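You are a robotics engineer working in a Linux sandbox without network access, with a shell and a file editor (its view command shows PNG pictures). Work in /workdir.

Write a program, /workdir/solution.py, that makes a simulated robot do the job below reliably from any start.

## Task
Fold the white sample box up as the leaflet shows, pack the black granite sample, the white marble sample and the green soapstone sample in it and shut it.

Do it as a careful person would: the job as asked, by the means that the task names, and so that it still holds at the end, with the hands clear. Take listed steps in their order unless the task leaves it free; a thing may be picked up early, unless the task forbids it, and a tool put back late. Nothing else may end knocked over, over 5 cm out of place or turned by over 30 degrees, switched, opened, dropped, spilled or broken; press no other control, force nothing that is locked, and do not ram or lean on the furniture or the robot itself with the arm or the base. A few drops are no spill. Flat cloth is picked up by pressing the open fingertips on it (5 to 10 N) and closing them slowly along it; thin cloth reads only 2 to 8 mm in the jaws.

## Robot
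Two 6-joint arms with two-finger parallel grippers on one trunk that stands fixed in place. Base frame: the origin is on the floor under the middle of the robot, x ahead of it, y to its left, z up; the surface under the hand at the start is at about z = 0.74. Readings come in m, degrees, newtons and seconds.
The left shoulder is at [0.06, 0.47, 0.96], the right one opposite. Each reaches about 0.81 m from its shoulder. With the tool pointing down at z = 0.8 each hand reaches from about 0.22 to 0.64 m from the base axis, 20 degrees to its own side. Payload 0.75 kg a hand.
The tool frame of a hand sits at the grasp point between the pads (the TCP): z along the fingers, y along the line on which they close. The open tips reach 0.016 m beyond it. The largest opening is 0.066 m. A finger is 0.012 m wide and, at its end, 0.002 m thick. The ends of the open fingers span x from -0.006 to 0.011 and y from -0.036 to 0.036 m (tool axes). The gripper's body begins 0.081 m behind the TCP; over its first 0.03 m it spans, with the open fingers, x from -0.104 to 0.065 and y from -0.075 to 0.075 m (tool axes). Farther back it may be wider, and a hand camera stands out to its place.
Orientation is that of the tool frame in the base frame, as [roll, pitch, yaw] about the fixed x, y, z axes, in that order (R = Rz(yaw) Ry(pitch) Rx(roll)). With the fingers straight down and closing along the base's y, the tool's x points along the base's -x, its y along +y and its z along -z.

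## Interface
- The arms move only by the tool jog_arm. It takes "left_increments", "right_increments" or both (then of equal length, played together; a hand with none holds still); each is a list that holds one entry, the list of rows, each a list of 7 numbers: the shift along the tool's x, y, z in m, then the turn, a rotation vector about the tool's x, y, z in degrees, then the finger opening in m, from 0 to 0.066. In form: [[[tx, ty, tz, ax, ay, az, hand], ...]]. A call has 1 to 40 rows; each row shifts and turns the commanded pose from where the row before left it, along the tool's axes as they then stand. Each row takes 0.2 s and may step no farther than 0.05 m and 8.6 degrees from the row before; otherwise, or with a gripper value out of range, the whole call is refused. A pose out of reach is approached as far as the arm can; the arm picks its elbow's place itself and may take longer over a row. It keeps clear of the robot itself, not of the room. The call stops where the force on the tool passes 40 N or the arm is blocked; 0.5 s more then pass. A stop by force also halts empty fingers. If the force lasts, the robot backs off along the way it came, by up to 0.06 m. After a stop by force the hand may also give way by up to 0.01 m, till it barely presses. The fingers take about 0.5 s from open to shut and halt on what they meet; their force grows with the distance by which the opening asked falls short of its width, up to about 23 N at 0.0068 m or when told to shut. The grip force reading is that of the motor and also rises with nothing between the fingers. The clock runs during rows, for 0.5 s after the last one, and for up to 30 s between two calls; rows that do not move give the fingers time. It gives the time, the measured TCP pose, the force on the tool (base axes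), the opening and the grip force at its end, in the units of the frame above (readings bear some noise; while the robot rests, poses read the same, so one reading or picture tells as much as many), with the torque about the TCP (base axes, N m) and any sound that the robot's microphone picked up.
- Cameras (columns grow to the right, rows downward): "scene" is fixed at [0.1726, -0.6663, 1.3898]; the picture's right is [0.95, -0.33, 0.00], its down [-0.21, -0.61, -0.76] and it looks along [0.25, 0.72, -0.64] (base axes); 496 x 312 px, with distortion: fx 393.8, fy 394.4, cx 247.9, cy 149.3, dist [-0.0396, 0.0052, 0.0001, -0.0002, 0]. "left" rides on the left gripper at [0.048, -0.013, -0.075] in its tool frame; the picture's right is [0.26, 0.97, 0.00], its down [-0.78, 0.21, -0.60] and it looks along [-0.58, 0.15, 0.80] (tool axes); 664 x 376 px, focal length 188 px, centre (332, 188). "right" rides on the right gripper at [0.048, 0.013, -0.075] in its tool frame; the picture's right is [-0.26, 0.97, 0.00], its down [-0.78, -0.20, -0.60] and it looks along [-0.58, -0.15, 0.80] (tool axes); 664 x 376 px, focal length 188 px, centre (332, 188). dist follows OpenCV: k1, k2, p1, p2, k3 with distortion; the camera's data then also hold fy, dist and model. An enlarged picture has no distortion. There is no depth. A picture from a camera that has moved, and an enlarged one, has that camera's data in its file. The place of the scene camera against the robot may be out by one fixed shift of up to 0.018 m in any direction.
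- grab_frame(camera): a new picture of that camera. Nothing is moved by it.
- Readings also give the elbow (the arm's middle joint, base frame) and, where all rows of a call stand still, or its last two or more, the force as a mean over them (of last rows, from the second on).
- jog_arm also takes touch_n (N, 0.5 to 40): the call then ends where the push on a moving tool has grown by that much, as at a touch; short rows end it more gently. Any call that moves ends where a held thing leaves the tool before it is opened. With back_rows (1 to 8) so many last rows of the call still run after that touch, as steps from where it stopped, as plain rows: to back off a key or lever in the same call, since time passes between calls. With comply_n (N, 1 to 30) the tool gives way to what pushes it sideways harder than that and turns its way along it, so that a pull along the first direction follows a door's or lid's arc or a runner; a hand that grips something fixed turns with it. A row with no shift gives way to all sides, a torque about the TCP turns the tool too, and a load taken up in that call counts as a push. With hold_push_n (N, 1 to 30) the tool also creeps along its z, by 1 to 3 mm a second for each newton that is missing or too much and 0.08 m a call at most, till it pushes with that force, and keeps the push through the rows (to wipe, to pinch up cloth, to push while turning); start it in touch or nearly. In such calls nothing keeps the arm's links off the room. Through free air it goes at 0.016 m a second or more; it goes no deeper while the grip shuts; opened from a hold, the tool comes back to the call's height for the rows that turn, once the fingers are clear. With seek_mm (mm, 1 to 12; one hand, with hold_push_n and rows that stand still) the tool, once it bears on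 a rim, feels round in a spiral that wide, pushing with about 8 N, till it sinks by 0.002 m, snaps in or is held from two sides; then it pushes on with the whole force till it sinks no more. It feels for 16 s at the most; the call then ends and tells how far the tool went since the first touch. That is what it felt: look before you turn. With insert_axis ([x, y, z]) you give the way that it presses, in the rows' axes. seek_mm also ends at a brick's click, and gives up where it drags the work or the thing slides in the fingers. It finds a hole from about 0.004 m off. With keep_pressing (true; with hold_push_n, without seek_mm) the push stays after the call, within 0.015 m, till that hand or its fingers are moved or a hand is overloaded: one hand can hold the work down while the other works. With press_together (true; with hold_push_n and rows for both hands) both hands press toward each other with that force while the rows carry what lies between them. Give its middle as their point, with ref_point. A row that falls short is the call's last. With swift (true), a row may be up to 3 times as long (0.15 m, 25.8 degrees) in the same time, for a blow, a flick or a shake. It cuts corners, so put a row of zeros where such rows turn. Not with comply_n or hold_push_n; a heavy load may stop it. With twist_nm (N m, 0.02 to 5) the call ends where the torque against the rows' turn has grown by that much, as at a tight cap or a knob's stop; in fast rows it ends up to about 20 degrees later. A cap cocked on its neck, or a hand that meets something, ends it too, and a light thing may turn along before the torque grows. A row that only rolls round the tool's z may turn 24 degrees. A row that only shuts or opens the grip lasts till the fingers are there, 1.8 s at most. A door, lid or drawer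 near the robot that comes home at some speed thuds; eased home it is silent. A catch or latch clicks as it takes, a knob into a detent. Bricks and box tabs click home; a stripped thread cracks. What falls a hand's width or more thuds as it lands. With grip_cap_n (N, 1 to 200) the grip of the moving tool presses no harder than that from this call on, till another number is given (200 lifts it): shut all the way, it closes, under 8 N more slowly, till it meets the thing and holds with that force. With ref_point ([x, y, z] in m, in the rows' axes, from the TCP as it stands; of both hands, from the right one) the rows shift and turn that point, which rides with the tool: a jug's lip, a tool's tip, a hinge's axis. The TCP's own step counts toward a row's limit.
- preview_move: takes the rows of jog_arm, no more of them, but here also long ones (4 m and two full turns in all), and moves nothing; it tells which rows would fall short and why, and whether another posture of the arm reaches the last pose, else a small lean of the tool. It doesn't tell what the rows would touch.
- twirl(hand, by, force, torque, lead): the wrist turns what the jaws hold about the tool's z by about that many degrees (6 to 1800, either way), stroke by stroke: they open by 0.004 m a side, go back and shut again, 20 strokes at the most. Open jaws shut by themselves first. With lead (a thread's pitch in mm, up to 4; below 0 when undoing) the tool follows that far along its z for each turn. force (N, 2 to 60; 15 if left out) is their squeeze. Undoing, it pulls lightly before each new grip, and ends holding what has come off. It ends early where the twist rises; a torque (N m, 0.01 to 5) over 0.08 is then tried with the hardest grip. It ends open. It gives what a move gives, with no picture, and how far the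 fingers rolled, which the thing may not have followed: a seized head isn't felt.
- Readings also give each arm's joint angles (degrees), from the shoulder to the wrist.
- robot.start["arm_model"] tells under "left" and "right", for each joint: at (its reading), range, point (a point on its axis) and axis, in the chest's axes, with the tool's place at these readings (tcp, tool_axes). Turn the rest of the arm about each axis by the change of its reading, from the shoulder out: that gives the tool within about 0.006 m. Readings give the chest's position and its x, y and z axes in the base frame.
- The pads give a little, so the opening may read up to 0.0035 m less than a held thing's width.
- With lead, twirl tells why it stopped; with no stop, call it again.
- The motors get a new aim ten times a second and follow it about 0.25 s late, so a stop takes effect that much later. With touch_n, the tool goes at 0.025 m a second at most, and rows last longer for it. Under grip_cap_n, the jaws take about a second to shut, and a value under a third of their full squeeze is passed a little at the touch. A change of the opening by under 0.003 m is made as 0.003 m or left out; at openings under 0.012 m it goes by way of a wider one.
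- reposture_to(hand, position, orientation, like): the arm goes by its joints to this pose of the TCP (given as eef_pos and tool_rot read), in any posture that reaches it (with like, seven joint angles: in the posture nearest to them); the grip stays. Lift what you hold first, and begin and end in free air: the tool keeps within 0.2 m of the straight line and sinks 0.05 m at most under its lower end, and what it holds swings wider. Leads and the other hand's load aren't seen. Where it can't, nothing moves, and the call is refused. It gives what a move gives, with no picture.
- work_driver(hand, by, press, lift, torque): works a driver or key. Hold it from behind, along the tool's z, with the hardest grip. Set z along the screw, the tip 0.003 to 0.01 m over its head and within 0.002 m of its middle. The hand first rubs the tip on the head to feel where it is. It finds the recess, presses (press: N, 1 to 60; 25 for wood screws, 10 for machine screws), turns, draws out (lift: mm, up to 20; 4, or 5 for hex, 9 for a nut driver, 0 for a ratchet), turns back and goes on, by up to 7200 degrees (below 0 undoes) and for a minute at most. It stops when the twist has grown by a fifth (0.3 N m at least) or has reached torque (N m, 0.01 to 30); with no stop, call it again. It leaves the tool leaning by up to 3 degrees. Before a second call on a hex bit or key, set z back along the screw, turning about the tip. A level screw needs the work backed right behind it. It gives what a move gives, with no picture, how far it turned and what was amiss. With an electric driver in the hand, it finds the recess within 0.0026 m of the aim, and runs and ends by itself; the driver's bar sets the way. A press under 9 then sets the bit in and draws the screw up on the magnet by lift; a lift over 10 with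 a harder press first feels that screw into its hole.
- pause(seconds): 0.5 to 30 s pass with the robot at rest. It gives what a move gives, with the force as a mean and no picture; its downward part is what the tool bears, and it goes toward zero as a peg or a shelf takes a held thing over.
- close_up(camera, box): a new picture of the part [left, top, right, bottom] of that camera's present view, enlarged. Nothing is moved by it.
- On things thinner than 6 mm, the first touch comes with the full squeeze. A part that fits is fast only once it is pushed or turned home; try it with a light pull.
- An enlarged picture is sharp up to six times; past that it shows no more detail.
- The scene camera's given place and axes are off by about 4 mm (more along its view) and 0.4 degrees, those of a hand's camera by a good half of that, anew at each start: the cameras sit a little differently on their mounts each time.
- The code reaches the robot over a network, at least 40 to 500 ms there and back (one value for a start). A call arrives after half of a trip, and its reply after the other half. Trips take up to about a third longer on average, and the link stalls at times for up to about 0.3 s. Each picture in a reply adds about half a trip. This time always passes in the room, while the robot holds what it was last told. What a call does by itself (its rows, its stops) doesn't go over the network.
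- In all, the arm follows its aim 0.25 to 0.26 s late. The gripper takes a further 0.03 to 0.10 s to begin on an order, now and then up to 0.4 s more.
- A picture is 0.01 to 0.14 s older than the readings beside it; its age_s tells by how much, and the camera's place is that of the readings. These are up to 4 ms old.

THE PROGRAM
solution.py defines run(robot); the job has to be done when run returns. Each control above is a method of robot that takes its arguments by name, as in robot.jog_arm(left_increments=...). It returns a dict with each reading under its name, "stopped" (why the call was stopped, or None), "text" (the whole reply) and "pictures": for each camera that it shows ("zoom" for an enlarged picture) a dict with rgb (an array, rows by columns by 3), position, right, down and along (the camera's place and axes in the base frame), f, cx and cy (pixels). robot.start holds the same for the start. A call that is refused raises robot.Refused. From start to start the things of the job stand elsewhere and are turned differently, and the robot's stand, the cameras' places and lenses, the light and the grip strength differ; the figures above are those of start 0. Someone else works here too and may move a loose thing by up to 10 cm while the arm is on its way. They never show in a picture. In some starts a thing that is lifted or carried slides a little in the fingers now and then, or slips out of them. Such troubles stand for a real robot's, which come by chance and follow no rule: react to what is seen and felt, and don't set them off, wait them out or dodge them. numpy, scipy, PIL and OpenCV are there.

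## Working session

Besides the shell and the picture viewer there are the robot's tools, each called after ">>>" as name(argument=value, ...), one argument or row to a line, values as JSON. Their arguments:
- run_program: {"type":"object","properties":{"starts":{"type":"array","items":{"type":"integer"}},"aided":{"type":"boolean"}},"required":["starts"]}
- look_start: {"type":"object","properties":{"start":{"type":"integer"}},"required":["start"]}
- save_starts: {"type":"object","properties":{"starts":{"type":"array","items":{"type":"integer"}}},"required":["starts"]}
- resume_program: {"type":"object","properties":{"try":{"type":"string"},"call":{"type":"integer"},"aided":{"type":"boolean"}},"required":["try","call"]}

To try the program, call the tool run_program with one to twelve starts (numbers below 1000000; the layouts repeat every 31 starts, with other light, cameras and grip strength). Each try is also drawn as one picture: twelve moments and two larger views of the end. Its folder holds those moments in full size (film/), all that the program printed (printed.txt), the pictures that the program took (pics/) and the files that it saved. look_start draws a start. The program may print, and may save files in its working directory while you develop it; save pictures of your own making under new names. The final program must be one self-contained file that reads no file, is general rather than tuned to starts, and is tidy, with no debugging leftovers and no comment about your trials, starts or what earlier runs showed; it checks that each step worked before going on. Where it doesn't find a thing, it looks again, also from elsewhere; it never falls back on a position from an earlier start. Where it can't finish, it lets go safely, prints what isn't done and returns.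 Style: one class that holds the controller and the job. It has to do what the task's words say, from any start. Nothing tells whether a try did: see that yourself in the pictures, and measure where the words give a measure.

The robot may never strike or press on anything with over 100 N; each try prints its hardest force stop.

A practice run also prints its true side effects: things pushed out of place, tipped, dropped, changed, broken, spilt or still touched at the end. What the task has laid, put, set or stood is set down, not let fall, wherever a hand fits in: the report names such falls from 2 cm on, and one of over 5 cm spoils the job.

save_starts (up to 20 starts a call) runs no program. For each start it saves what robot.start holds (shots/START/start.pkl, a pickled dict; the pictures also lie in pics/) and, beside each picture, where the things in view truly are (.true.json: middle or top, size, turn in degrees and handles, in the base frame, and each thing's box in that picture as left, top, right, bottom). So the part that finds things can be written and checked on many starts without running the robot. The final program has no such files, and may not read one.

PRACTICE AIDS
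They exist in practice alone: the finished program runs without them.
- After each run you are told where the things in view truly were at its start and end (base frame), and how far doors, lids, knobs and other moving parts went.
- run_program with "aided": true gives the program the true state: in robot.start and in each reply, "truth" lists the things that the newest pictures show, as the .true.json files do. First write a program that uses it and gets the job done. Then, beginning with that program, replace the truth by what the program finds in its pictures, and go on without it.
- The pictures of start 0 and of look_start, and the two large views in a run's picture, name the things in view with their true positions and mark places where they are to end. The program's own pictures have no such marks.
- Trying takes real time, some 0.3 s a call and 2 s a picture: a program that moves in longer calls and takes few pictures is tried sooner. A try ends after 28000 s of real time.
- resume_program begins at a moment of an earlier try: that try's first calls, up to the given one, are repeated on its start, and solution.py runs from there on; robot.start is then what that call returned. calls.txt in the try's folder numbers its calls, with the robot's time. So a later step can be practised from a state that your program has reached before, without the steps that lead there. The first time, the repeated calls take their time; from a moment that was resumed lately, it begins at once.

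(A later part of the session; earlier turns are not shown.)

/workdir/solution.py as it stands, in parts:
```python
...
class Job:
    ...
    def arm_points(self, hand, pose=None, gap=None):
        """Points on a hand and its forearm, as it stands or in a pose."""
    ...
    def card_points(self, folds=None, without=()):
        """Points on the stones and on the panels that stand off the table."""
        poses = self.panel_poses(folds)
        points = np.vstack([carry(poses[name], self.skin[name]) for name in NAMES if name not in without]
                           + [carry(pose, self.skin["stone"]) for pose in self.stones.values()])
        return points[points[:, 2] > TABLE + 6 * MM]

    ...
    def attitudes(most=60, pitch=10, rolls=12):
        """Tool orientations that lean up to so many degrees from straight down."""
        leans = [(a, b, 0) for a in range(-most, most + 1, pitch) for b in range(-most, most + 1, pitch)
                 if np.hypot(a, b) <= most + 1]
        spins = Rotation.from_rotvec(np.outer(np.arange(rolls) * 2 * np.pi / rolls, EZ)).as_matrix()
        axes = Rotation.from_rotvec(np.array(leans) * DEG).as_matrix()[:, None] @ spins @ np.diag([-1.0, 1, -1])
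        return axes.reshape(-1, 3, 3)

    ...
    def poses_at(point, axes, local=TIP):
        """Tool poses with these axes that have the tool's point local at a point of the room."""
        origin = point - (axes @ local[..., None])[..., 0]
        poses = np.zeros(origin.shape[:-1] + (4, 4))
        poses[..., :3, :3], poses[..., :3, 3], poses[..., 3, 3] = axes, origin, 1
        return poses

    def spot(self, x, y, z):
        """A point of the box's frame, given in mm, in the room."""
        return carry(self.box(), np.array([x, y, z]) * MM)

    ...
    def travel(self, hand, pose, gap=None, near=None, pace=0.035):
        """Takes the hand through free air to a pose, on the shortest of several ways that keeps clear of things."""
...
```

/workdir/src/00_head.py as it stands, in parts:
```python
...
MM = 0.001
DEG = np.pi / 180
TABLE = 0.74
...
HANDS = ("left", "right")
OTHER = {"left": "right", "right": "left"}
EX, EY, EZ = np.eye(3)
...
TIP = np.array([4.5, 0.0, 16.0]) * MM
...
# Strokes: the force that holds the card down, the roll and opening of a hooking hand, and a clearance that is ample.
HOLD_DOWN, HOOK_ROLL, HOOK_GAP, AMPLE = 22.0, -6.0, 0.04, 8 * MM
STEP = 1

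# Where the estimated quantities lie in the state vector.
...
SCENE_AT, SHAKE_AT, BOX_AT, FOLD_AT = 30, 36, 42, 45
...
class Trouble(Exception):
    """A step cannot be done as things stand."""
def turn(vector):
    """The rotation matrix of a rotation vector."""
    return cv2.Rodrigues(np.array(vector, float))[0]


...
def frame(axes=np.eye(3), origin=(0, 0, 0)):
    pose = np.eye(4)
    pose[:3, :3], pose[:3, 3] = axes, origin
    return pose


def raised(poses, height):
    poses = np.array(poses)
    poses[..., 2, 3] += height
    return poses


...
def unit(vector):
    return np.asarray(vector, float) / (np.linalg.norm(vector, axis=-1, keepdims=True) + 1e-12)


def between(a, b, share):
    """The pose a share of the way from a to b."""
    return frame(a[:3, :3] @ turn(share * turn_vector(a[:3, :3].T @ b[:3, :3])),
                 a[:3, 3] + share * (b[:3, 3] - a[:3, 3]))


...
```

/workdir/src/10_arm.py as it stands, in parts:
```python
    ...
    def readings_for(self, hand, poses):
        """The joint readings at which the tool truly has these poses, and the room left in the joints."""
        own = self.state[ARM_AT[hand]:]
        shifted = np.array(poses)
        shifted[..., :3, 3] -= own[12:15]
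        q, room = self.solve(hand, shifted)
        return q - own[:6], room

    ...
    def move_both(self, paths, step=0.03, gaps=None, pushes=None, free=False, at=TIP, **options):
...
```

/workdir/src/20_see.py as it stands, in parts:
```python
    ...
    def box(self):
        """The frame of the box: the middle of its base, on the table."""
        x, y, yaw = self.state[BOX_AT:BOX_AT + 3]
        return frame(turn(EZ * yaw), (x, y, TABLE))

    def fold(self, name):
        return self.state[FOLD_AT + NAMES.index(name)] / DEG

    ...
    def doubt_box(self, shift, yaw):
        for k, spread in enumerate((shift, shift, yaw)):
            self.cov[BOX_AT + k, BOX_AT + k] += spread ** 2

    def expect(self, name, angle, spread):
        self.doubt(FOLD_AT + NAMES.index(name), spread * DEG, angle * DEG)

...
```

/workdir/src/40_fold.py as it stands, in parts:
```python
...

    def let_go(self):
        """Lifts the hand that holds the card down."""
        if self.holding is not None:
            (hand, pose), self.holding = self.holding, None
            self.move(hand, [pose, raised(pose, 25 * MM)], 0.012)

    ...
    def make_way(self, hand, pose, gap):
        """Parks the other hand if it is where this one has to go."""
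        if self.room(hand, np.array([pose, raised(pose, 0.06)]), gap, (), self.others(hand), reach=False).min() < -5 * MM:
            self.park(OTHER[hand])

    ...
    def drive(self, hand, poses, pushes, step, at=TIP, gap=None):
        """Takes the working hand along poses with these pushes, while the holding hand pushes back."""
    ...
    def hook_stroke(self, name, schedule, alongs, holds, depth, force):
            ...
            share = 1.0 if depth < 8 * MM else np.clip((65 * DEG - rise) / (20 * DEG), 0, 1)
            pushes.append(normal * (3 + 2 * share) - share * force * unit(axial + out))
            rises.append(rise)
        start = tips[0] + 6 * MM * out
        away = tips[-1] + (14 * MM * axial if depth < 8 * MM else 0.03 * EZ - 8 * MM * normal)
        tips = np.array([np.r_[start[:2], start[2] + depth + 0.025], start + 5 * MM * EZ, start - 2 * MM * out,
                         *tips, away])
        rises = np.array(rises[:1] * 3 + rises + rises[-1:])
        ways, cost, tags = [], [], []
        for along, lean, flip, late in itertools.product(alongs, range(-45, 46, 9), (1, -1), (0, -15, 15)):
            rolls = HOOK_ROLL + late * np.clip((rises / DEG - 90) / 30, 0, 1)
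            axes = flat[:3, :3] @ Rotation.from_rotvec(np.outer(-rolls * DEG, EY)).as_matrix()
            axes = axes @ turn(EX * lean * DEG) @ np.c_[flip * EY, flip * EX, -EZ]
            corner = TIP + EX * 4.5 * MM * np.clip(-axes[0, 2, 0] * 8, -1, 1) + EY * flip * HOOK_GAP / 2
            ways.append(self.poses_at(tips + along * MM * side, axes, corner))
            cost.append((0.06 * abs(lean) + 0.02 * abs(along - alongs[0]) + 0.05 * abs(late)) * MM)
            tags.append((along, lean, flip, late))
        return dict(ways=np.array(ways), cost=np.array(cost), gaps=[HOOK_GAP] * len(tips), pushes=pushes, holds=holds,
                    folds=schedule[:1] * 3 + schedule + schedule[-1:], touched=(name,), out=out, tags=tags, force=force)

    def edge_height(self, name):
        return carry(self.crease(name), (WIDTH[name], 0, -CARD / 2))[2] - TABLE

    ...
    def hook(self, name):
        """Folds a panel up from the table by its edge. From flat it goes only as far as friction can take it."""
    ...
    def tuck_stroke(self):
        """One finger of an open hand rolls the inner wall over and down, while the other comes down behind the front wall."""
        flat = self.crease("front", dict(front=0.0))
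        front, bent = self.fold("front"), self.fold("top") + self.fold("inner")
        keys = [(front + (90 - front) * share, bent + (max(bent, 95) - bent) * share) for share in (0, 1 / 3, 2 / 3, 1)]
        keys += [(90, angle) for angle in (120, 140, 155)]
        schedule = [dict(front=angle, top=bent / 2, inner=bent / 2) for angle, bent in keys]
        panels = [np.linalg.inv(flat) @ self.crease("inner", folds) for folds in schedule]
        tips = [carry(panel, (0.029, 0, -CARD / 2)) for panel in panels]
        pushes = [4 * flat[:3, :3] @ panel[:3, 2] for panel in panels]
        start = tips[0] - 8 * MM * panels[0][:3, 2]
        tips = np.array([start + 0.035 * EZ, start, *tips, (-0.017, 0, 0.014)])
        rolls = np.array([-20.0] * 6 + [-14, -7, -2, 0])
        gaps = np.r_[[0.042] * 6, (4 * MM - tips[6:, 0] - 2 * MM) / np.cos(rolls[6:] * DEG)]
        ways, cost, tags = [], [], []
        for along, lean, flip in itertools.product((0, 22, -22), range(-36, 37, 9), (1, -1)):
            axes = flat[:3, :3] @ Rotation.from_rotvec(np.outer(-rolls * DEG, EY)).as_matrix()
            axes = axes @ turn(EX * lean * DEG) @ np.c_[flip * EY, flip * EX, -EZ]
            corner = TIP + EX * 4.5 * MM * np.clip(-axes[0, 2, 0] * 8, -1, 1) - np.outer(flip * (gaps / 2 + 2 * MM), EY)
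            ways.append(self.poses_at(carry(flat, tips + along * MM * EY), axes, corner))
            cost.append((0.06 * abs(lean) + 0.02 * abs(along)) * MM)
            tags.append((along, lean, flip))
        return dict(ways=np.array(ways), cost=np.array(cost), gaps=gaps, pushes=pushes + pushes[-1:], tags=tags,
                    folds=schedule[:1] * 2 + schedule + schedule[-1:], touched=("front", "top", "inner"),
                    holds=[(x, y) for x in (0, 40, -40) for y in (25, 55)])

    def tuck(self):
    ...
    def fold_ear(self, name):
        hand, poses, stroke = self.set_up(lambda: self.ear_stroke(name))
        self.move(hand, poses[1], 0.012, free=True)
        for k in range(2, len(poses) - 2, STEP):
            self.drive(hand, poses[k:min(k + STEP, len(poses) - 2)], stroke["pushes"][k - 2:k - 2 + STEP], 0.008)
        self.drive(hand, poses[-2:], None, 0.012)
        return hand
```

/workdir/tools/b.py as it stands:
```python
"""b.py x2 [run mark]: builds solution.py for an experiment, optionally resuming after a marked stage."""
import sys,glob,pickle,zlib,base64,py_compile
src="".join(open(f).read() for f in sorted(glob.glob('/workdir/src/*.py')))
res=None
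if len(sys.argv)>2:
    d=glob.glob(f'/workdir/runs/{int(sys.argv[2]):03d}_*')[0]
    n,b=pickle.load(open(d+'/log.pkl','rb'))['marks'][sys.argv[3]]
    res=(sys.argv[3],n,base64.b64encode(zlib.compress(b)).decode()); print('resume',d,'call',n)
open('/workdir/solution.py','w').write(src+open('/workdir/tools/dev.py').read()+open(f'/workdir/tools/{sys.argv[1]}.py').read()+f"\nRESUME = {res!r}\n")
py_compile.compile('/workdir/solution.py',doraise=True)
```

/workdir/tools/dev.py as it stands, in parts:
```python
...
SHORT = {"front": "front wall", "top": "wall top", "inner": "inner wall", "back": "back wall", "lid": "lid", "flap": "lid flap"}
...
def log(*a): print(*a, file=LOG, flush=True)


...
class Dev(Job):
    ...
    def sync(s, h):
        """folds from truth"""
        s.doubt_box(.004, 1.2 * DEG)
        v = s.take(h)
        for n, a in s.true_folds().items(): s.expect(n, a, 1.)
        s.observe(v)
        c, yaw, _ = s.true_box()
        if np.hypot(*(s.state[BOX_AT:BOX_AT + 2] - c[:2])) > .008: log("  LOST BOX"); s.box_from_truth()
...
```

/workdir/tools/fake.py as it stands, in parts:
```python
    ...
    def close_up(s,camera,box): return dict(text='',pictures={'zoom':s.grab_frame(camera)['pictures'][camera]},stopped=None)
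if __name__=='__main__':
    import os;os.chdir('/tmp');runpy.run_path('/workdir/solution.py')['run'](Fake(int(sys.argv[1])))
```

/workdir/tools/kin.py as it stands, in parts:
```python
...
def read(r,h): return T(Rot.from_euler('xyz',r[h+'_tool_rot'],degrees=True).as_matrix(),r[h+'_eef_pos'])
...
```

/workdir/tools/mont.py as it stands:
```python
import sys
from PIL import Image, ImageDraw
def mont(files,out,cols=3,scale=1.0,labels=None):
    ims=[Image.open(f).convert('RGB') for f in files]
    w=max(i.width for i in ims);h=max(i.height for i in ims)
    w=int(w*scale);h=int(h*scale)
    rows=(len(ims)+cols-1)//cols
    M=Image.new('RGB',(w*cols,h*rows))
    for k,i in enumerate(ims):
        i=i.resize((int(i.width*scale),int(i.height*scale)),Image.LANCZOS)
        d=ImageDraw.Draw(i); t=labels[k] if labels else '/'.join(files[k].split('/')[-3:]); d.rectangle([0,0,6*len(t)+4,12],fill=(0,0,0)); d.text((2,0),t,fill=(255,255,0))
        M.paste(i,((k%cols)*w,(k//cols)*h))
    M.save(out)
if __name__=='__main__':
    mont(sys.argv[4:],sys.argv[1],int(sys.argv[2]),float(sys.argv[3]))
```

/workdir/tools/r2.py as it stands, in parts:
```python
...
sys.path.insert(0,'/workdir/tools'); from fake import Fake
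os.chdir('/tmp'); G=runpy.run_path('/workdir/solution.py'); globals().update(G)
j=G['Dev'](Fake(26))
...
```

```bash
cd /workdir
python3 - <<'E'
import json
T={}
for c in ['scene','left','right']:
    d=json.load(open(f'shots/4/pics/000_{c}.true.json'))
    for t in d['things']: T[t['name']]=t
print(d.keys())
for n,t in T.items():
    if 'box ' not in n: print(t)
E
python3 tools/mont.py /tmp/m.png 4 0.8 $(for i in 0 1 2 3 4 5 6 7 8 9 10 11 12 13 14 15; do echo shots/$i/pics/000_scene.png; done)
```

```text
dict_keys(['time_s', 'things'])
{'name': 'white sample box', 'centre': [0.307, 0.164, 0.741], 'size': [0.223, 0.143, 0.003], 'yaw': 171.0, 'tilt': 0, 'foot_top_z': [0.74, 0.743], 'box': [361, 0, 502, 167]}
{'name': 'black granite sample', 'centre': [0.288, 0.415, 0.749], 'size': [0.05, 0.075, 0.018], 'yaw': 166.0, 'tilt': 0, 'foot_top_z': [0.74, 0.758], 'box': [610, 0, 664, 40]}
{'name': 'white marble sample', 'centre': [0.405, 0.419, 0.749], 'size': [0.05, 0.075, 0.018], 'yaw': -119.0, 'tilt': 0, 'foot_top_z': [0.74, 0.758], 'box': [561, 84, 664, 139]}
{'name': 'green soapstone sample', 'centre': [0.328, -0.227, 0.749], 'size': [0.05, 0.075, 0.018], 'yaw': 1.0, 'tilt': 0, 'foot_top_z': [0.74, 0.758], 'box': [140, 145, 205, 183]}
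{'name': 'leaflet', 'centre': [0.637, 0.223, 0.873], 'size': [0.42, 0.193, 0.265], 'yaw': -82.0, 'tilt': 0, 'foot_top_z': [0.74, 1.005], 'box': [338, 209, 535, 376]}
```

View /tmp/m.png

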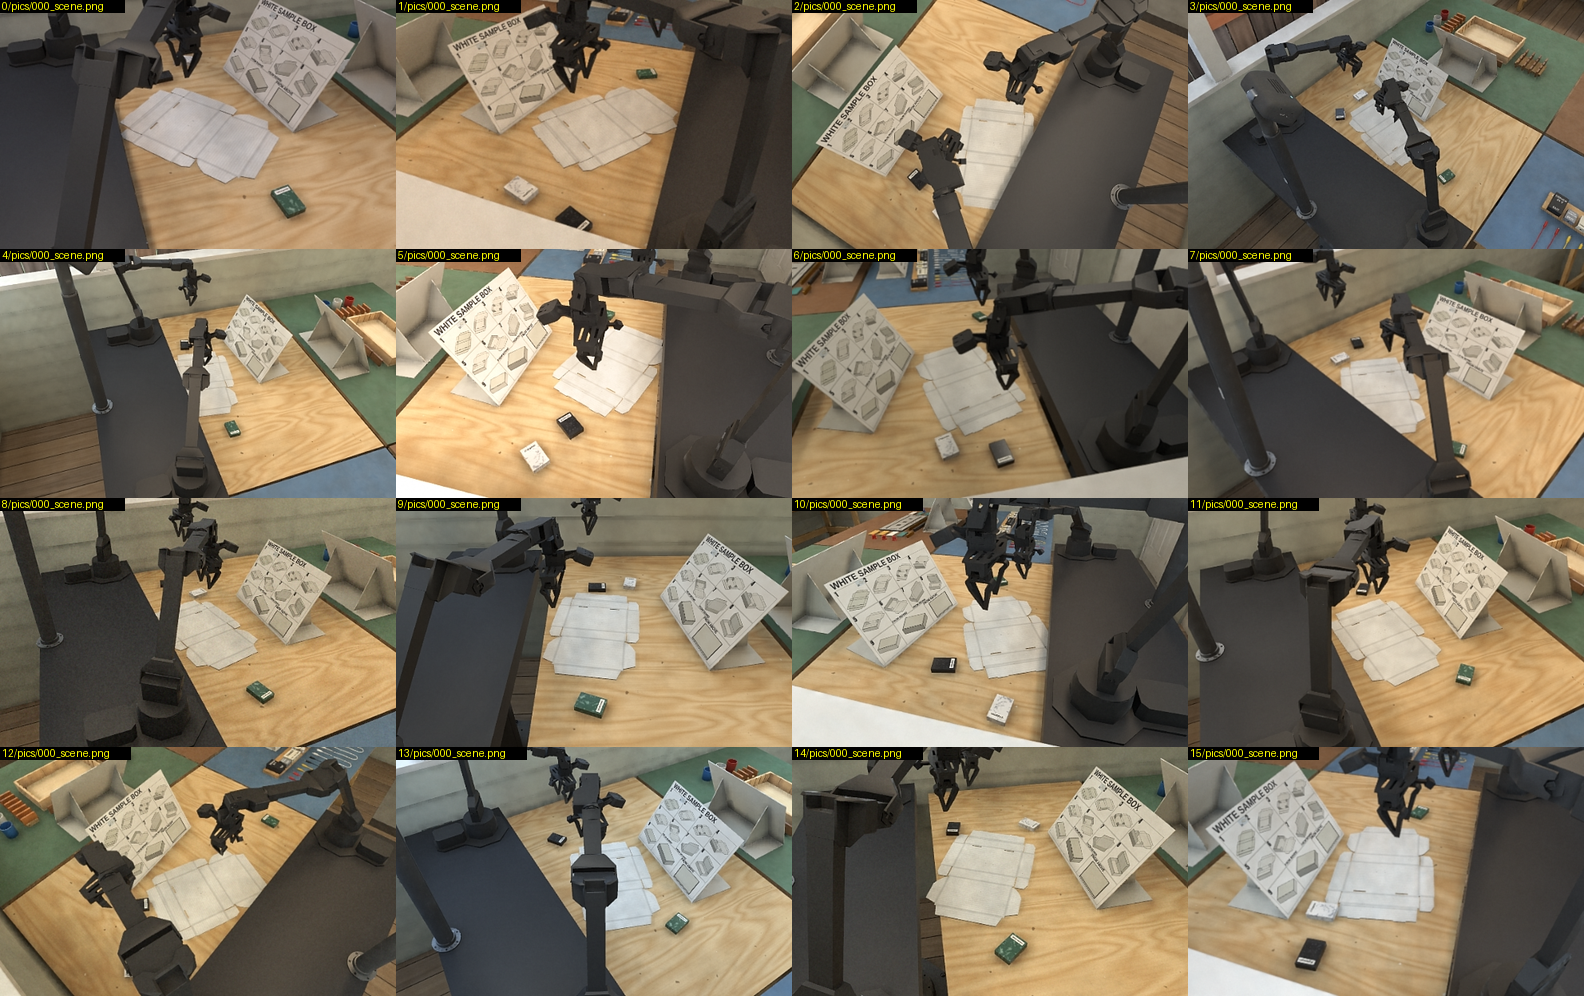

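```bash
cd /workdir; cat > tools/lay.py <<'E'
import json,numpy as np,cv2,runpy,os
def truth(i):
    T={}
    for c in ['scene','left','right']:
        for t in json.load(open(f'/workdir/shots/{i}/pics/000_{c}.true.json'))['things']: T[t['name']]=t
    return T
if __name__=='__main__':
    os.chdir('/tmp');G=runpy.run_path('/workdir/solution.py');P=G['PANELS']
    W,H=250,190;img=np.full((H*5,W*7,3),255,'u1')
    for i in range(31):
        T=truth(i);o=np.array([W*(i%7)+W*.52,H*(i//7)+H*1.12])
        def px(p): p=np.array(p);return (o+np.c_[-p[:,1],-p[:,0]]*230).astype('i4')
        def tr(t,pts): a=np.radians(t['yaw']);return np.array(pts)@np.array([[np.cos(a),np.sin(a)],[-np.sin(a),np.cos(a)]])+t['centre'][:2]
        b=T['white sample box']
        for n,v in P.items(): cv2.polylines(img,[px(tr(b,np.array(v[3])/1e3))],True,(90,90,90))
        for n,t in T.items():
            if 'box' not in n:
                a,c=np.array(t['size'][:2])/2;cv2.polylines(img,[px(tr(t,[(-a,-c),(a,-c),(a,c),(-a,c)]))],True,(0,0,255) if 'leaf' in n else (0,140,0))
        cv2.polylines(img,[px([(.18,-.5),(.18,.5)])],False,(0,0,0));cv2.polylines(img,[px([(.42,-.01),(.42,.01)])],False,(255,0,0),2)
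        L=T.get('leaflet');cv2.putText(img,f"{i} {b['centre'][0]:.2f} {b['centre'][1]:.2f} {b['yaw']%360:.0f} L{L['centre'][0]-.0965 if L else 0:.2f}",(W*(i%7)+5,H*(i//7)+H-3),0,.45,(255,0,0))
    cv2.imwrite('/tmp/m.png',img)
E
python3 tools/lay.py
```

```text
(no output)
```

View /tmp/m.png

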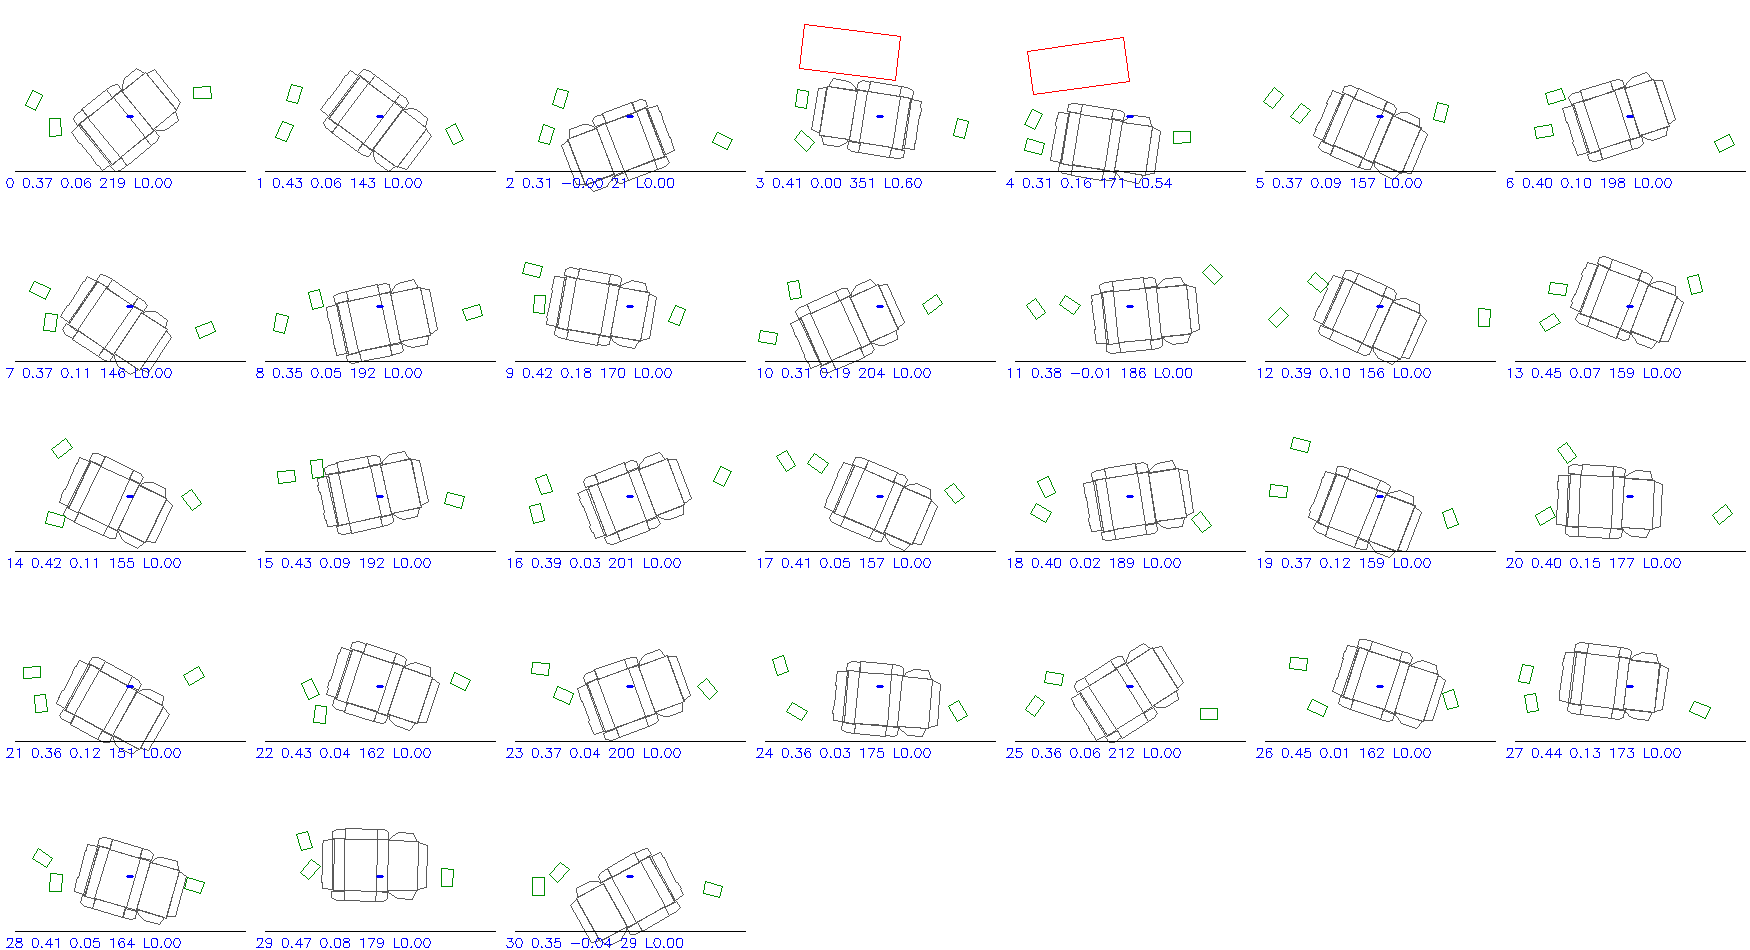

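```bash
cd /workdir; python3 - <<'E'
s=open('/workdir/src/40_fold.py').read()
s=s.replace("STEP","self.STEP")
s=s.replace('''            corner = TIP + EX * 4.5 * MM * np.clip(-axes[0, 2, 0] * 8, -1, 1) + EY * flip * HOOK_GAP / 2
''','''            corner = TIP + EX * 4.5 * MM * np.clip(-axes[0, 2, 0] * 8, -1, 1) + np.outer(flip * gaps / 2, EY)
''')
s=s.replace('''        ways, cost, tags = [], [], []
        for along, lean, flip, late in''','''        gaps = np.interp(rises / DEG, (60, 130), (HOOK_GAP, 0.025))
        ways, cost, tags = [], [], []
        for along, lean, flip, late in''')
s=s.replace("gaps=[HOOK_GAP] * len(tips)","gaps=gaps")
s=s.replace('''            self.drive(hand, poses[k:min(k + self.STEP, len(poses) - 1)], stroke["pushes"][k - 3:k - 3 + self.STEP], 0.005, at)''','''            e = min(k + self.STEP, len(poses) - 1)
            self.drive(hand, poses[k:e], stroke["pushes"][k - 3:e - 3], 0.005, at, stroke["gaps"][k:e])''')
s=s.replace('''    def let_go(self):''','''    def drag(self, x, y, yaw):
        """Slides the blank to a new place, with one hand pressing on its base and one on its lid."""
        self.let_go()
        here, there = self.box(), frame(turn(EZ * yaw), (x, y, TABLE))
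        axes, near, paths, swept = self.attitudes(48, 12), self.card_points(), {}, ()
        lid_hand = "left" if here[1, 1] > 0 else "right"
        for hand, point in ((OTHER[lid_hand], (0, -25, 3)), (lid_hand, (0, 185, 3))):
            ways = np.stack([between(here, there, share) @ np.linalg.inv(here) @ self.poses_at(self.spot(*point), axes)
                             for share in np.linspace(0, 1, 4)], 1)
            room = np.min([self.room(hand, ways[:, 0], 0.0, near, swept)] + [self.room(hand, ways[:, k], 0.0) for k in (1, 2, 3)], 0)
            q = self.readings_for(hand, ways)[0]
            cost = 4 * MM * (1 + ways[:, 0, 2, 2]) + 0.4 * MM * np.abs(q[:, 0, 5] - self.goal[hand][5])
            k = np.argmax(np.minimum(room, AMPLE) - cost - (np.ptp(q[..., 5], axis=1) > np.pi))
            if room[k] < 0:
                raise Trouble("the hands cannot reach to slide the blank")
            paths[hand], swept = ways[k], self.arm_points(hand, ways[k, 0], 0.0)
        for hand, path in paths.items():
            self.make_way(hand, raised(path[0], 15 * MM), 0.0)
            self.travel(hand, raised(path[0], 15 * MM), 0.0)
        pushes = {hand: 4 * unit(path[-1, :3, 3] - path[0, :3, 3]) - 14 * EZ for hand, path in paths.items()}
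        self.move_both({h: [raised(p[0], 2 * MM), p[0]] for h, p in paths.items()}, 0.005,
                       pushes=dict.fromkeys(HANDS, [0 * EZ, -14 * EZ]))
        length = max(np.linalg.norm(path[-1, :3, 3] - path[0, :3, 3]) for path in paths.values())
        shares = np.linspace(0, 1, 3 + int(length / 0.008))[1:]
        self.move_both({h: [between(here, there, share) @ np.linalg.inv(here) @ p[0] for share in shares]
                        for h, p in paths.items()}, 1.0, pushes=pushes)
        self.move_both({h: [p[-1], raised(p[-1], 0.04)] for h, p in paths.items()}, 0.012)
        self.state[BOX_AT:BOX_AT + 3] = x, y, yaw
        self.doubt_box(6 * MM, 2 * DEG)

    def let_go(self):''')
open('/workdir/src/40_fold.py','w').write(s)
s=open('/workdir/src/00_head.py').read()
s=s.replace("22.0, -6.0, 0.04,","22.0, -5.0, 0.06,").replace("STEP = 1\n","")
open('/workdir/src/00_head.py','w').write(s)
E
cat > tools/x4.py <<'E'


class Exp(Dev):
    STAGES = ["cal", "sides", "ears", "wall", "tucked"]
    STEP = 99
    def fake(s, **folds):
        if type(s.robot.r).__name__ == "Fake":
            for name, a in folds.items():
                s.robot.truth["white sample box " + SHORT[name]] = dict(now=a); s.expect(name, a, 1)
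                s.robot.start["truth"][:] = [t for t in s.robot.start["truth"] if t["name"] != "white sample box " + SHORT[name]]
            for t in s.robot.start["truth"]:
                if t["name"] == "white sample box": t["centre"][:2] = s.state[BOX_AT:BOX_AT + 2]; t["yaw"] = s.state[BOX_AT + 2] / DEG
    def lift(s, name, least):
        for attempt in range(4):
            a = s.fold(name)
            if a > least: break
            h = s.hook(name)
            s.fake(**{name: 25 if a < 12 else least + 10}); s.sync(h)
    def sides(s):
        s.drag(.425, .055, 172 * DEG); s.fake(); s.sync("left")
        s.lift("sideL", 62); s.lift("sideR", 62)
    def ears(s):
        for n in ("front earR", "front earL", "back earL", "back earR"):
            h = s.fold_ear(n); s.fake(**{n: 78}); s.sync(h)
    def wall(s):
        s.STEP = 1
        for attempt in range(3):
            low = s.edge_height("inner") < .008
            h = s.hook("inner")
            s.fake(**(dict(front=22) if low else dict(front=47, top=25, inner=25))); s.sync(h)
            if not low: break
    def tucked(s):
        s.STEP = 1
        h = s.tuck(); s.fake(front=90, top=90, inner=90); s.sync(h)
E
python3 tools/b.py x4 16 cal && time python3 tools/fake.py 26 && grep -E "choose|TROU" /tmp/log.txt; tail -1 /tmp/log.txt
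```

```text
resume /workdir/runs/016_start26 call 20
MARK sides 68
MARK ears 104
MARK wall 135
MARK tucked 152
  choose right (-50, 45, -1, 0) room 4.0 [60. 40.  3.] [  0.   0. -10.]
  choose right (-50, 36, -1, 0) room -0.7 [ 60. -40.   3.] [  0.   0. -10.]
  choose left (0, 0, 1, 0) room 12.7 [-60.  40.   3.] [-1.8 -2.3 -9.6]
  choose left (0, 0, 1, 0) room 16.9 [-60.  40.   3.] [ 0.6 -4.  -9.1]
  choose left [  0.   0. -10.] room 16.8 [-60.  40.   3.] [ 0.6 -4.  -9.1]
  choose left [-0.4  2.6 -9.7] room 8.8 [60. 40.  3.] [  0.   0. -10.]
  choose right [-2.2 -2.9 -9.3] room 13.0 [ 60. -40.   3.] [  0.   0. -10.]
  choose right [  0.   0. -10.] room 14.2 [-60. -40.   3.] [-2.1 -0.3 -9.8]
  choose left (0, 0, 1, 0) room 10.0 [-40.  50.   3.] [ 0.3 -2.1 -9.8]
  choose left (0, 0, 1, 0) room 8.3 [-0. 50.  3.] [ 0.8 -5.8 -8.1]
  choose left (0, 0, 1) room 12.1 [-0. 50.  3.] [ 0.8 -5.8 -8.1]
152 t230  
real	0m17.826s
user	0m20.476s
sys	0m0.429s
```

```bash
cd /workdir; sed -i 's/s.drag(.425, .055, 172/s.drag(.41, .03, 168/' tools/x4.py; python3 tools/b.py x4 16 cal && python3 tools/fake.py 26 && grep -E "choose|TROU" /tmp/log.txt | cut -c1-60
```

```text
resume /workdir/runs/016_start26 call 20
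MARK sides 65
MARK ears 101
MARK wall 132
MARK tucked 149
  choose right (-25, 36, 1, 0) room 14.1 [60. -0.  3.] [  0.
  choose right (-25, 27, 1, 0) room 12.8 [ 60. -40.   3.] [ 
  choose left (-25, 0, 1, 0) room 11.6 [-60.  40.   3.] [ 0.
  choose left (0, 0, 1, 0) room 10.3 [-60.  40.   3.] [ 0.4 
  choose left [  0.   0. -10.] room 16.2 [-60.  40.   3.] [ 
  choose left [-3.   2.  -9.3] room 12.6 [60. 40.  3.] [-2. 
  choose right [-2.5 -0.5 -9.7] room 13.3 [ 60. -40.   3.] [
  choose right [ 2.5  0.5 -9.7] room 7.9 [-10. -40.   3.] [-
  choose left (0, 0, 1, 0) room 17.7 [-0. 50.  3.] [  0.   0
  choose left (0, 0, 1, 0) room 7.1 [-0. 50.  3.] [ 1.2 -5.7
  choose left (0, 0, 1) room 12.1 [-0. 50.  3.] [ 1.2 -5.7 -
```

>>> resume_program(
  try="016_start26",
  call=20,
  aided=true,
)

```text
start 26: the program ran to its end; ended at 175 s after 84 calls; force stops 3, the hardest at 48 N; side effects: sample box is still touched; picture: runs/025_start26/film.png
truly, at the start (base frame, m): white sample box middle [0.445, 0.015, 0.741], turned 162.0 degrees; black granite sample middle [0.326, 0.271, 0.749], turned -24.0 degrees; white sample box inside top [0.444, 0.013, 0.743], turned 162.0 degrees; white marble sample middle [0.517, 0.353, 0.749], turned 175.0 degrees; green soapstone sample middle [0.361, -0.307, 0.749], turned -71.0 degrees; white sample box right front ear middle [0.348, 0.149, 0.741], turned to -0.0 degrees (shut 90.0, open 0.0); white sample box right back ear middle [0.288, -0.032, 0.741], turned to 0.0 degrees (shut 90.0, open 0.0); white sample box back wall middle [0.415, -0.075, 0.741], turned to -0.0 degrees (shut 90.0, open 0.0); white sample box right lid wing middle [0.268, -0.122, 0.741], turned to 0.0 degrees (shut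 90.0, open 0.0); white sample box lid middle [0.387, -0.159, 0.741], turned to -0.0 degrees (shut 90.0, open 0.0); white sample box inner wall middle [0.491, 0.153, 0.741], turned to 0.0 degrees (shut 90.0, open 0.0); white sample box wall top middle [0.483, 0.129, 0.741], turned to -0.0 degrees (shut 90.0, open 0.0); white sample box front wall middle [0.475, 0.104, 0.741], turned to -0.0 degrees (shut 90.0, open 0.0); white sample box right side middle [0.317, 0.057, 0.741], turned to 0.0 degrees (shut 90.0, open 0.0); white sample box lid flap middle [0.36, -0.239, 0.741], turned to 0.0 degrees (shut 90.0, open 0.0); white sample box left lid wing middle [0.503, -0.201, 0.741], turned to 0.0 degrees (shut 90.0, open 0.0)
truly, at the end (base frame, m): white sample box middle [0.366, 0.058, 0.741], turned 135.0 degrees; white sample box inside top [0.364, 0.057, 0.743], turned 135.0 degrees; white marble sample middle [0.517, 0.353, 0.749], turned 175.0 degrees; green soapstone sample middle [0.361, -0.307, 0.749], turned -71.0 degrees; white sample box right side middle [0.271, 0.153, 0.742], turned to 0.1 degrees (shut 90.0, open 0.0); white sample box back wall middle [0.299, -0.008, 0.741], turned to 0.0 degrees (shut 90.0, open 0.0); white sample box left side middle [0.461, -0.036, 0.742], turned to 0.3 degrees (shut 90.0, open 0.0); white sample box left back ear middle [0.394, -0.103, 0.742], turned to 0.1 degrees (shut 90.0, open 0.0); white sample box right back ear middle [0.205, 0.087, 0.742], turned to 0.2 degrees (shut 90.0, open 0.0); white sample box lid middle [0.236, -0.071, 0.741], turned to -0.0 degrees (shut 90.0, open 0.0); white sample box front wall middle [0.432, 0.125, 0.742], turned to 0.1 degrees (shut 90.0, open 0.0); white sample box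 left lid wing middle [0.322, -0.161, 0.742], turned to 0.1 degrees (shut 90.0, open 0.0); white sample box left front ear middle [0.529, 0.032, 0.742], turned to 0.2 degrees (shut 90.0, open 0.0); white sample box wall top middle [0.45, 0.143, 0.742], turned to 0.1 degrees (shut 90.0, open 0.0); white sample box right lid wing middle [0.146, 0.014, 0.741], turned to -0.4 degrees (shut 90.0, open 0.0); white sample box inner wall middle [0.468, 0.161, 0.742], turned to 0.1 degrees (shut 90.0, open 0.0)
truly, parts that move: white sample box right front ear turns from 90 (shut) to 0 (open) degrees: -0 at the start, -0 to 0.4 on the way, 0.2 at the end; white sample box right back ear turns from 90 (shut) to 0 (open) degrees: 0 at the start, 0 to 0.3 on the way, 0.2 at the end; white sample box back wall turns from 90 (shut) to 0 (open) degrees: -0 at the start, -0 to 0.2 on the way, 0 at the end; white sample box right lid wing turns from 90 (shut) to 0 (open) degrees: 0 at the start, -0.5 to 0.1 on the way, -0.4 at the end; white sample box lid turns from 90 (shut) to 0 (open) degrees: -0 at the start, -0.2 to -0 on the way, -0 at the end; white sample box inner wall turns from 90 (shut) to 0 (open) degrees: 0 at the start, 0 to 0.2 on the way, 0.1 at the end; white sample box wall top turns from 90 (shut) to 0 (open) degrees: -0 at the start, -0 to 0.2 on the way, 0.1 at the end; white sample box front wall turns from 90 (shut) to 0 (open) degrees: -0 at the start, -0 to 0.3 on the way, 0.1 at the end
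MARK sides 104
TROUBLE the hands have no room to work on the box
```

```bash
cd /workdir; cat > tools/lg.sh <<'E'
#!/bin/bash
# compact log: lg.sh run [from]
f=$(ls -d /workdir/runs/$(printf %03d $1)_*)/log.txt
sed -E 's/^([0-9]+ t[0-9]+) [a-zA-Z_]+:[0-9]+/\1/; s/ (L|R) tip [-0-9,]+ miss [-0-9,]+ F [-0-9]+,[-0-9]+,(19|2[0-9]|3[0-9]) g0\.0//; s/\{.*//' $f | grep -v -E "^[0-9]+ t[0-9]+ (set_up|sync|_run_code) ?(left|right)? *$" | cut -c1-170 | awk -v n=${2:-0} '$1+0>=n&&$1+0>0{p=1} p||n==0'
E
chmod +x tools/lg.sh; tools/lg.sh 25
```

```text
21 t37 travel L tip -2,-26,17 miss -2,-1,-1 F 16,-7,1 g0.0 box 445,15,162 
22 t40 travel R tip 0,184,18 miss 0,-1,0 F 4,8,3 g0.0 
23 t41 drag L tip 0,-25,4 miss 0,-0,1 F 11,-6,17 g0.0 R tip 1,185,2 miss 1,0,-1 F 4,5,14 g0.0 
24 t44 drag L tip 43,-33,4 miss 0,-4,1 F -14,3,9 g0.0 R tip 26,179,3 miss 8,-2,-0 F -5,-0,9 g0.0 box 416,32,165 
25 t46 drag L tip 48,-28,35 miss 5,1,-8 F -1,-0,-5 g0.0 R tip 22,178,41 miss 4,-3,-2 F -0,-1,-6 g0.0 
   seen 111 110 [417.2  30.1 164.7] 
  choose right (-50, 18, 1, 0) room 10.4 [60. -0.  3.] [  0.   0. -10.]
27 t48 travel L tip 60,-3,13 miss 0,-3,-5 F -11,8,-4 g0.0 
28 t50 move 
29 t54 travel R tip -133,45,28 miss 0,-0,-1 F -2,-3,2 g59.5 
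   seen 187 185 [418.6  33.1 164.9] 
31 t56 move R tip -133,45,9 miss -0,-1,0 F 11,15,3 g59.5 
32 t58 drive L tip 35,-19,4 miss -26,-22,1 F 10,-3,12 g0.0 R tip -105,38,7 miss 22,-8,3 F -16,-4,3 g60.8 sideL=1 box 399,49,163 
33 t61 drive L tip 21,-29,4 miss -39,-32,1 F 7,1,7 g0.0 R tip -17,17,26 miss 91,-29,-16 F -14,-20,-7 g59.0 sideL=0 box 407,54,163 
34 t63 drive L tip 39,-23,4 miss -21,-26,1 F -11,-1,14 g0.0 R tip -117,49,44 miss -1,3,-10 F 7,9,-1 g59.5 box 391,52,163 
   seen 222 47 [426.4  39.6 163.4] 
  LOST BOX
  choose right (-50, 18, 1, 0) room 10.8 [60. -0.  3.] [  0.   0. -10.]
36 t66 move L tip 35,18,25 miss 7,3,-3 F 1,0,-6 g0.0 box 387,50,162 
37 t67 travel L tip 60,-1,18 miss 0,-1,0 F -9,6,-4 g0.0 
38 t69 move 
39 t70 travel R tip -131,46,26 miss 1,0,-3 F -3,-4,1 g59.5 
   seen 171 170 [389.7  51.1 162.4] 
41 t72 move R tip -132,47,5 miss 1,1,-4 F -6,-9,5 g59.0 
42 t74 drive L tip 51,-4,4 miss -8,-4,1 F -0,0,1 g0.0 R tip -119,43,7 miss 8,-2,3 F -4,-5,-0 g59.5 sideL=1 box 377,58,160 !! stopped in row 4 (left hand): the force on th
43 t78 drive L tip 30,-19,4 miss -29,-18,1 F 5,3,14 g0.8 R tip -12,26,29 miss 96,-19,-13 F -7,-15,-5 g59.3 sideL=0 box 373,71,157 
44 t80 drive L tip 43,-19,3 miss -16,-18,0 F -7,-4,16 g0.0 R tip -122,53,47 miss -6,8,-7 F 1,1,-5 g59.5 box 363,72,157 
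   seen 214 36 [398.3  52.4 160. ] 
  LOST BOX
  choose right (-50, 9, 1, 0) room 12.5 [60.  0.  3.] [  0.   0. -10.]
46 t82 move L tip 32,20,30 miss 6,6,2 F -7,4,-5 g0.0 box 358,70,156 
47 t84 travel L tip 64,2,21 miss 4,2,3 F -9,5,-4 g0.0 
48 t85 move 
49 t87 travel R tip -141,49,29 miss -9,4,1 F 7,16,2 g59.5 
   seen 165 164 [361.6  71.2 156. ] 
51 t89 move R tip -137,48,8 miss -5,3,0 F 0,-0,2 g59.5 
52 t92 drive L tip 60,-2,3 miss 1,-1,0 F 5,-1,2 g0.3 R tip -129,47,6 miss -2,2,3 F -4,-7,-1 g59.8 box 360,69,155 !! stopped in row 5 (right hand): the arm was blocked (ha
53 t93 drive L tip 37,-14,3 miss -22,-14,0 F 4,-2,2 g0.0 R tip -104,45,10 miss 4,-0,-31 F -3,-7,-1 g59.5 box 342,88,152 !! stopped in row 6 (right hand): the arm was bloc
54 t95 drive L tip 48,-12,3 miss -11,-12,0 F -3,-6,16 g0.0 R tip -112,52,44 miss 4,6,-9 F -1,-2,-4 g59.5 box 336,88,151 
   seen 184 43 [370.9  67.3 154.2] 
  LOST BOX
  choose right (-50, 0, 1, 0) room 9.4 [60. -0.  3.] [  0.   0. -10.]
56 t98 move L tip 32,10,26 miss 3,3,-2 F -1,-0,-6 g0.0 box 332,87,150 
57 t100 travel L tip 60,1,20 miss 0,1,2 F -8,4,-5 g0.0 
58 t101 move L tip 62,-1,3 miss 2,-1,0 F 1,0,18 g0.0 
59 t102 travel R tip -132,50,29 miss 1,0,1 F 3,15,2 g59.5 
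   seen 175 157 [335.1  87.6 150.6] 
61 t105 move R tip -132,53,5 miss 1,3,-3 F 1,7,2 g59.5 
62 t107 drive L tip 57,-1,3 miss -2,-1,0 F 4,-2,2 g0.0 R tip -129,51,5 miss -3,1,3 F -5,-15,-0 g59.8 box 335,85,150 !! stopped in row 5 (right hand): the arm was blocked 
63 t109 drive L tip 43,-10,3 miss -17,-9,0 F 0,-1,-1 g0.0 R tip -113,51,14 miss -5,1,-26 F -2,-9,-1 g60.1 box 324,97,148 !! stopped in row 6 (right hand): the arm was blo
64 t111 drive L tip 50,-9,3 miss -10,-9,0 F -3,-6,14 g0.0 R tip -110,54,44 miss 6,4,-8 F -3,-14,-4 g60.1 
   seen 155 138 [326.6  97.4 148.8] 
  choose left (-50, 45, -1, 0) room 4.0 [-10.  40.   3.] [  0.   0. -10.]
66 t113 move L tip 47,8,29 miss 0,2,1 F -7,2,-5 g0.0 box 324,98,148 
67 t117 travel L tip 124,-197,213 miss 2,2,-1 F -7,-0,0 g0.0 
68 t119 travel R tip -7,39,18 miss 3,-1,0 F -1,10,2 g0.0 
69 t120 move 
70 t127 travel L tip 131,-43,33 miss -2,4,2 F -2,-2,2 g60.1 
   seen 160 130 [329.9  98.  148.4] 
72 t129 move L tip 134,-45,11 miss 1,2,-0 F 3,2,4 g60.1 box 325,98,148 
73 t132 drive L tip 121,-49,4 miss -6,-2,-2 F 22,-8,10 g64.0 box 325,96,148 !! right hand out of reach, approached as far as the arm can: row 5 (row 5: the arm would meet
74 t132 drive L tip 101,-51,9 miss -7,-4,-35 F 16,-1,-1 g62.7 R tip 15,48,4 miss 23,6,1 F -10,-1,18 g0.0 box 337,83,143 !! right hand out of reach, approached as far as t
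75 t134 drive L tip 83,-58,31 miss -33,-11,-24 F -0,-1,3 g60.3 R tip 21,47,4 miss 29,5,1 F 2,-12,-1 g0.0 box 337,84,143 !! stopped in row 3 (right hand): the force on the
   seen 186 139 [341.   83.9 143.2] 
  choose left (-50, 18, -1, 0) room 10.9 [ 5.8 36.7  3. ] [  0.   0. -10.]
77 t137 travel L tip 135,-51,24 miss 2,-5,-5 F -1,-1,-5 g60.3 
   seen 148 137 [342.6  84.6 142.7] 
79 t139 move L tip 133,-48,8 miss 1,-2,-1 F 6,0,4 g60.3 
80 t141 drive L tip 119,-49,6 miss -8,-3,2 F 17,-1,13 g62.4 R tip 32,45,4 miss 26,7,1 F -14,13,27 g1.0 box 341,82,141 !! right hand out of reach, approached as far as the
81 t142 drive L tip 75,-58,25 miss -34,-13,-17 F 0,0,-4 g60.3 R tip 34,44,4 miss 28,6,1 F -13,8,27 g0.8 box 346,76,137 !! right hand out of reach, approached as far as th
82 t143 drive L tip 76,-56,37 miss -40,-10,-16 F 2,1,4 g60.3 R tip 35,44,4 miss 29,6,1 F -1,7,0 g0.0 box 346,77,137 !! stopped in row 3 (right hand): the force on the too
   seen 190 169 [350.   77.2 137.4] 
  choose left (-25, 18, -1, 0) room 9.5 [-10.  40.   3.] [  0.   0. -10.]
84 t146 move R tip 11,41,19 miss -2,3,-9 F -1,1,-6 g0.0 box 350,73,137 
85 t148 travel R tip -9,42,9 miss 1,2,-9 F 6,-18,-4 g0.0 
86 t149 move R tip -10,41,4 miss -0,1,1 F -1,11,27 g0.3 
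87 t150 travel L tip 131,-22,29 miss -2,-1,0 F 3,-0,1 g60.3 
   seen 132 118 [354.9  74.2 137.5] 
89 t153 move L tip 131,-22,10 miss -2,-1,1 F 5,1,4 g60.3 
90 t154 drive L tip 122,-24,6 miss -5,-3,2 F 19,-1,14 g63.2 R tip 7,43,4 miss 11,2,1 F -17,5,27 g1.6 box 351,73,137 
91 t157 drive L tip 78,-30,52 miss -30,-9,10 F 1,0,-6 g60.3 R tip 33,48,4 miss 37,7,1 F -12,-6,24 g1.6 box 346,74,136 
92 t159 drive L tip 113,-25,54 miss -3,-5,1 F -7,-1,-4 g60.3 box 351,69,136 
   seen 145 135 [356.3  69.4 135.9] 
  choose left (0, 18, -1, 0) room 13.2 [-60.  40.   3.] [  0.   0. -10.]
94 t162 move R tip -11,37,26 miss -10,-1,-2 F 1,1,-6 g0.0 box 363,59,136 
95 t164 travel R tip -65,38,18 miss -5,-2,0 F 3,-17,-5 g0.0 
96 t165 move R tip -65,39,4 miss -5,-1,1 F 0,-3,26 g0.5 
97 t167 travel L tip 128,4,31 miss -5,0,2 F -3,-1,4 g60.3 
   seen 109 106 [367.2  60.6 136.3] 
99 t169 move L tip 132,4,9 miss -1,-0,0 F 6,0,4 g60.3 
100 t170 drive L tip 124,1,5 miss -3,-3,1 F 24,-2,17 g63.7 R tip -49,43,4 miss -3,1,1 F -20,3,26 g2.1 box 362,60,136 
101 t171 drive L tip 124,1,5 miss 16,-3,-36 F 1,1,0 g59.8 R tip -46,42,4 miss 0,0,1 F 2,-13,-0 g0.0 box 365,59,135 !! stopped in row 1 (right hand): the arm was blocked (
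102 t174 drive L tip 118,6,54 miss 2,2,0 F 1,0,-5 g59.5 box 366,58,135 
   seen 113 93 [370.4  59.4 135.2] 
  choose left [ 5.  -5.  -7.1] room -8.6 False False
TROUBLE the hands have no room to work on the box
```

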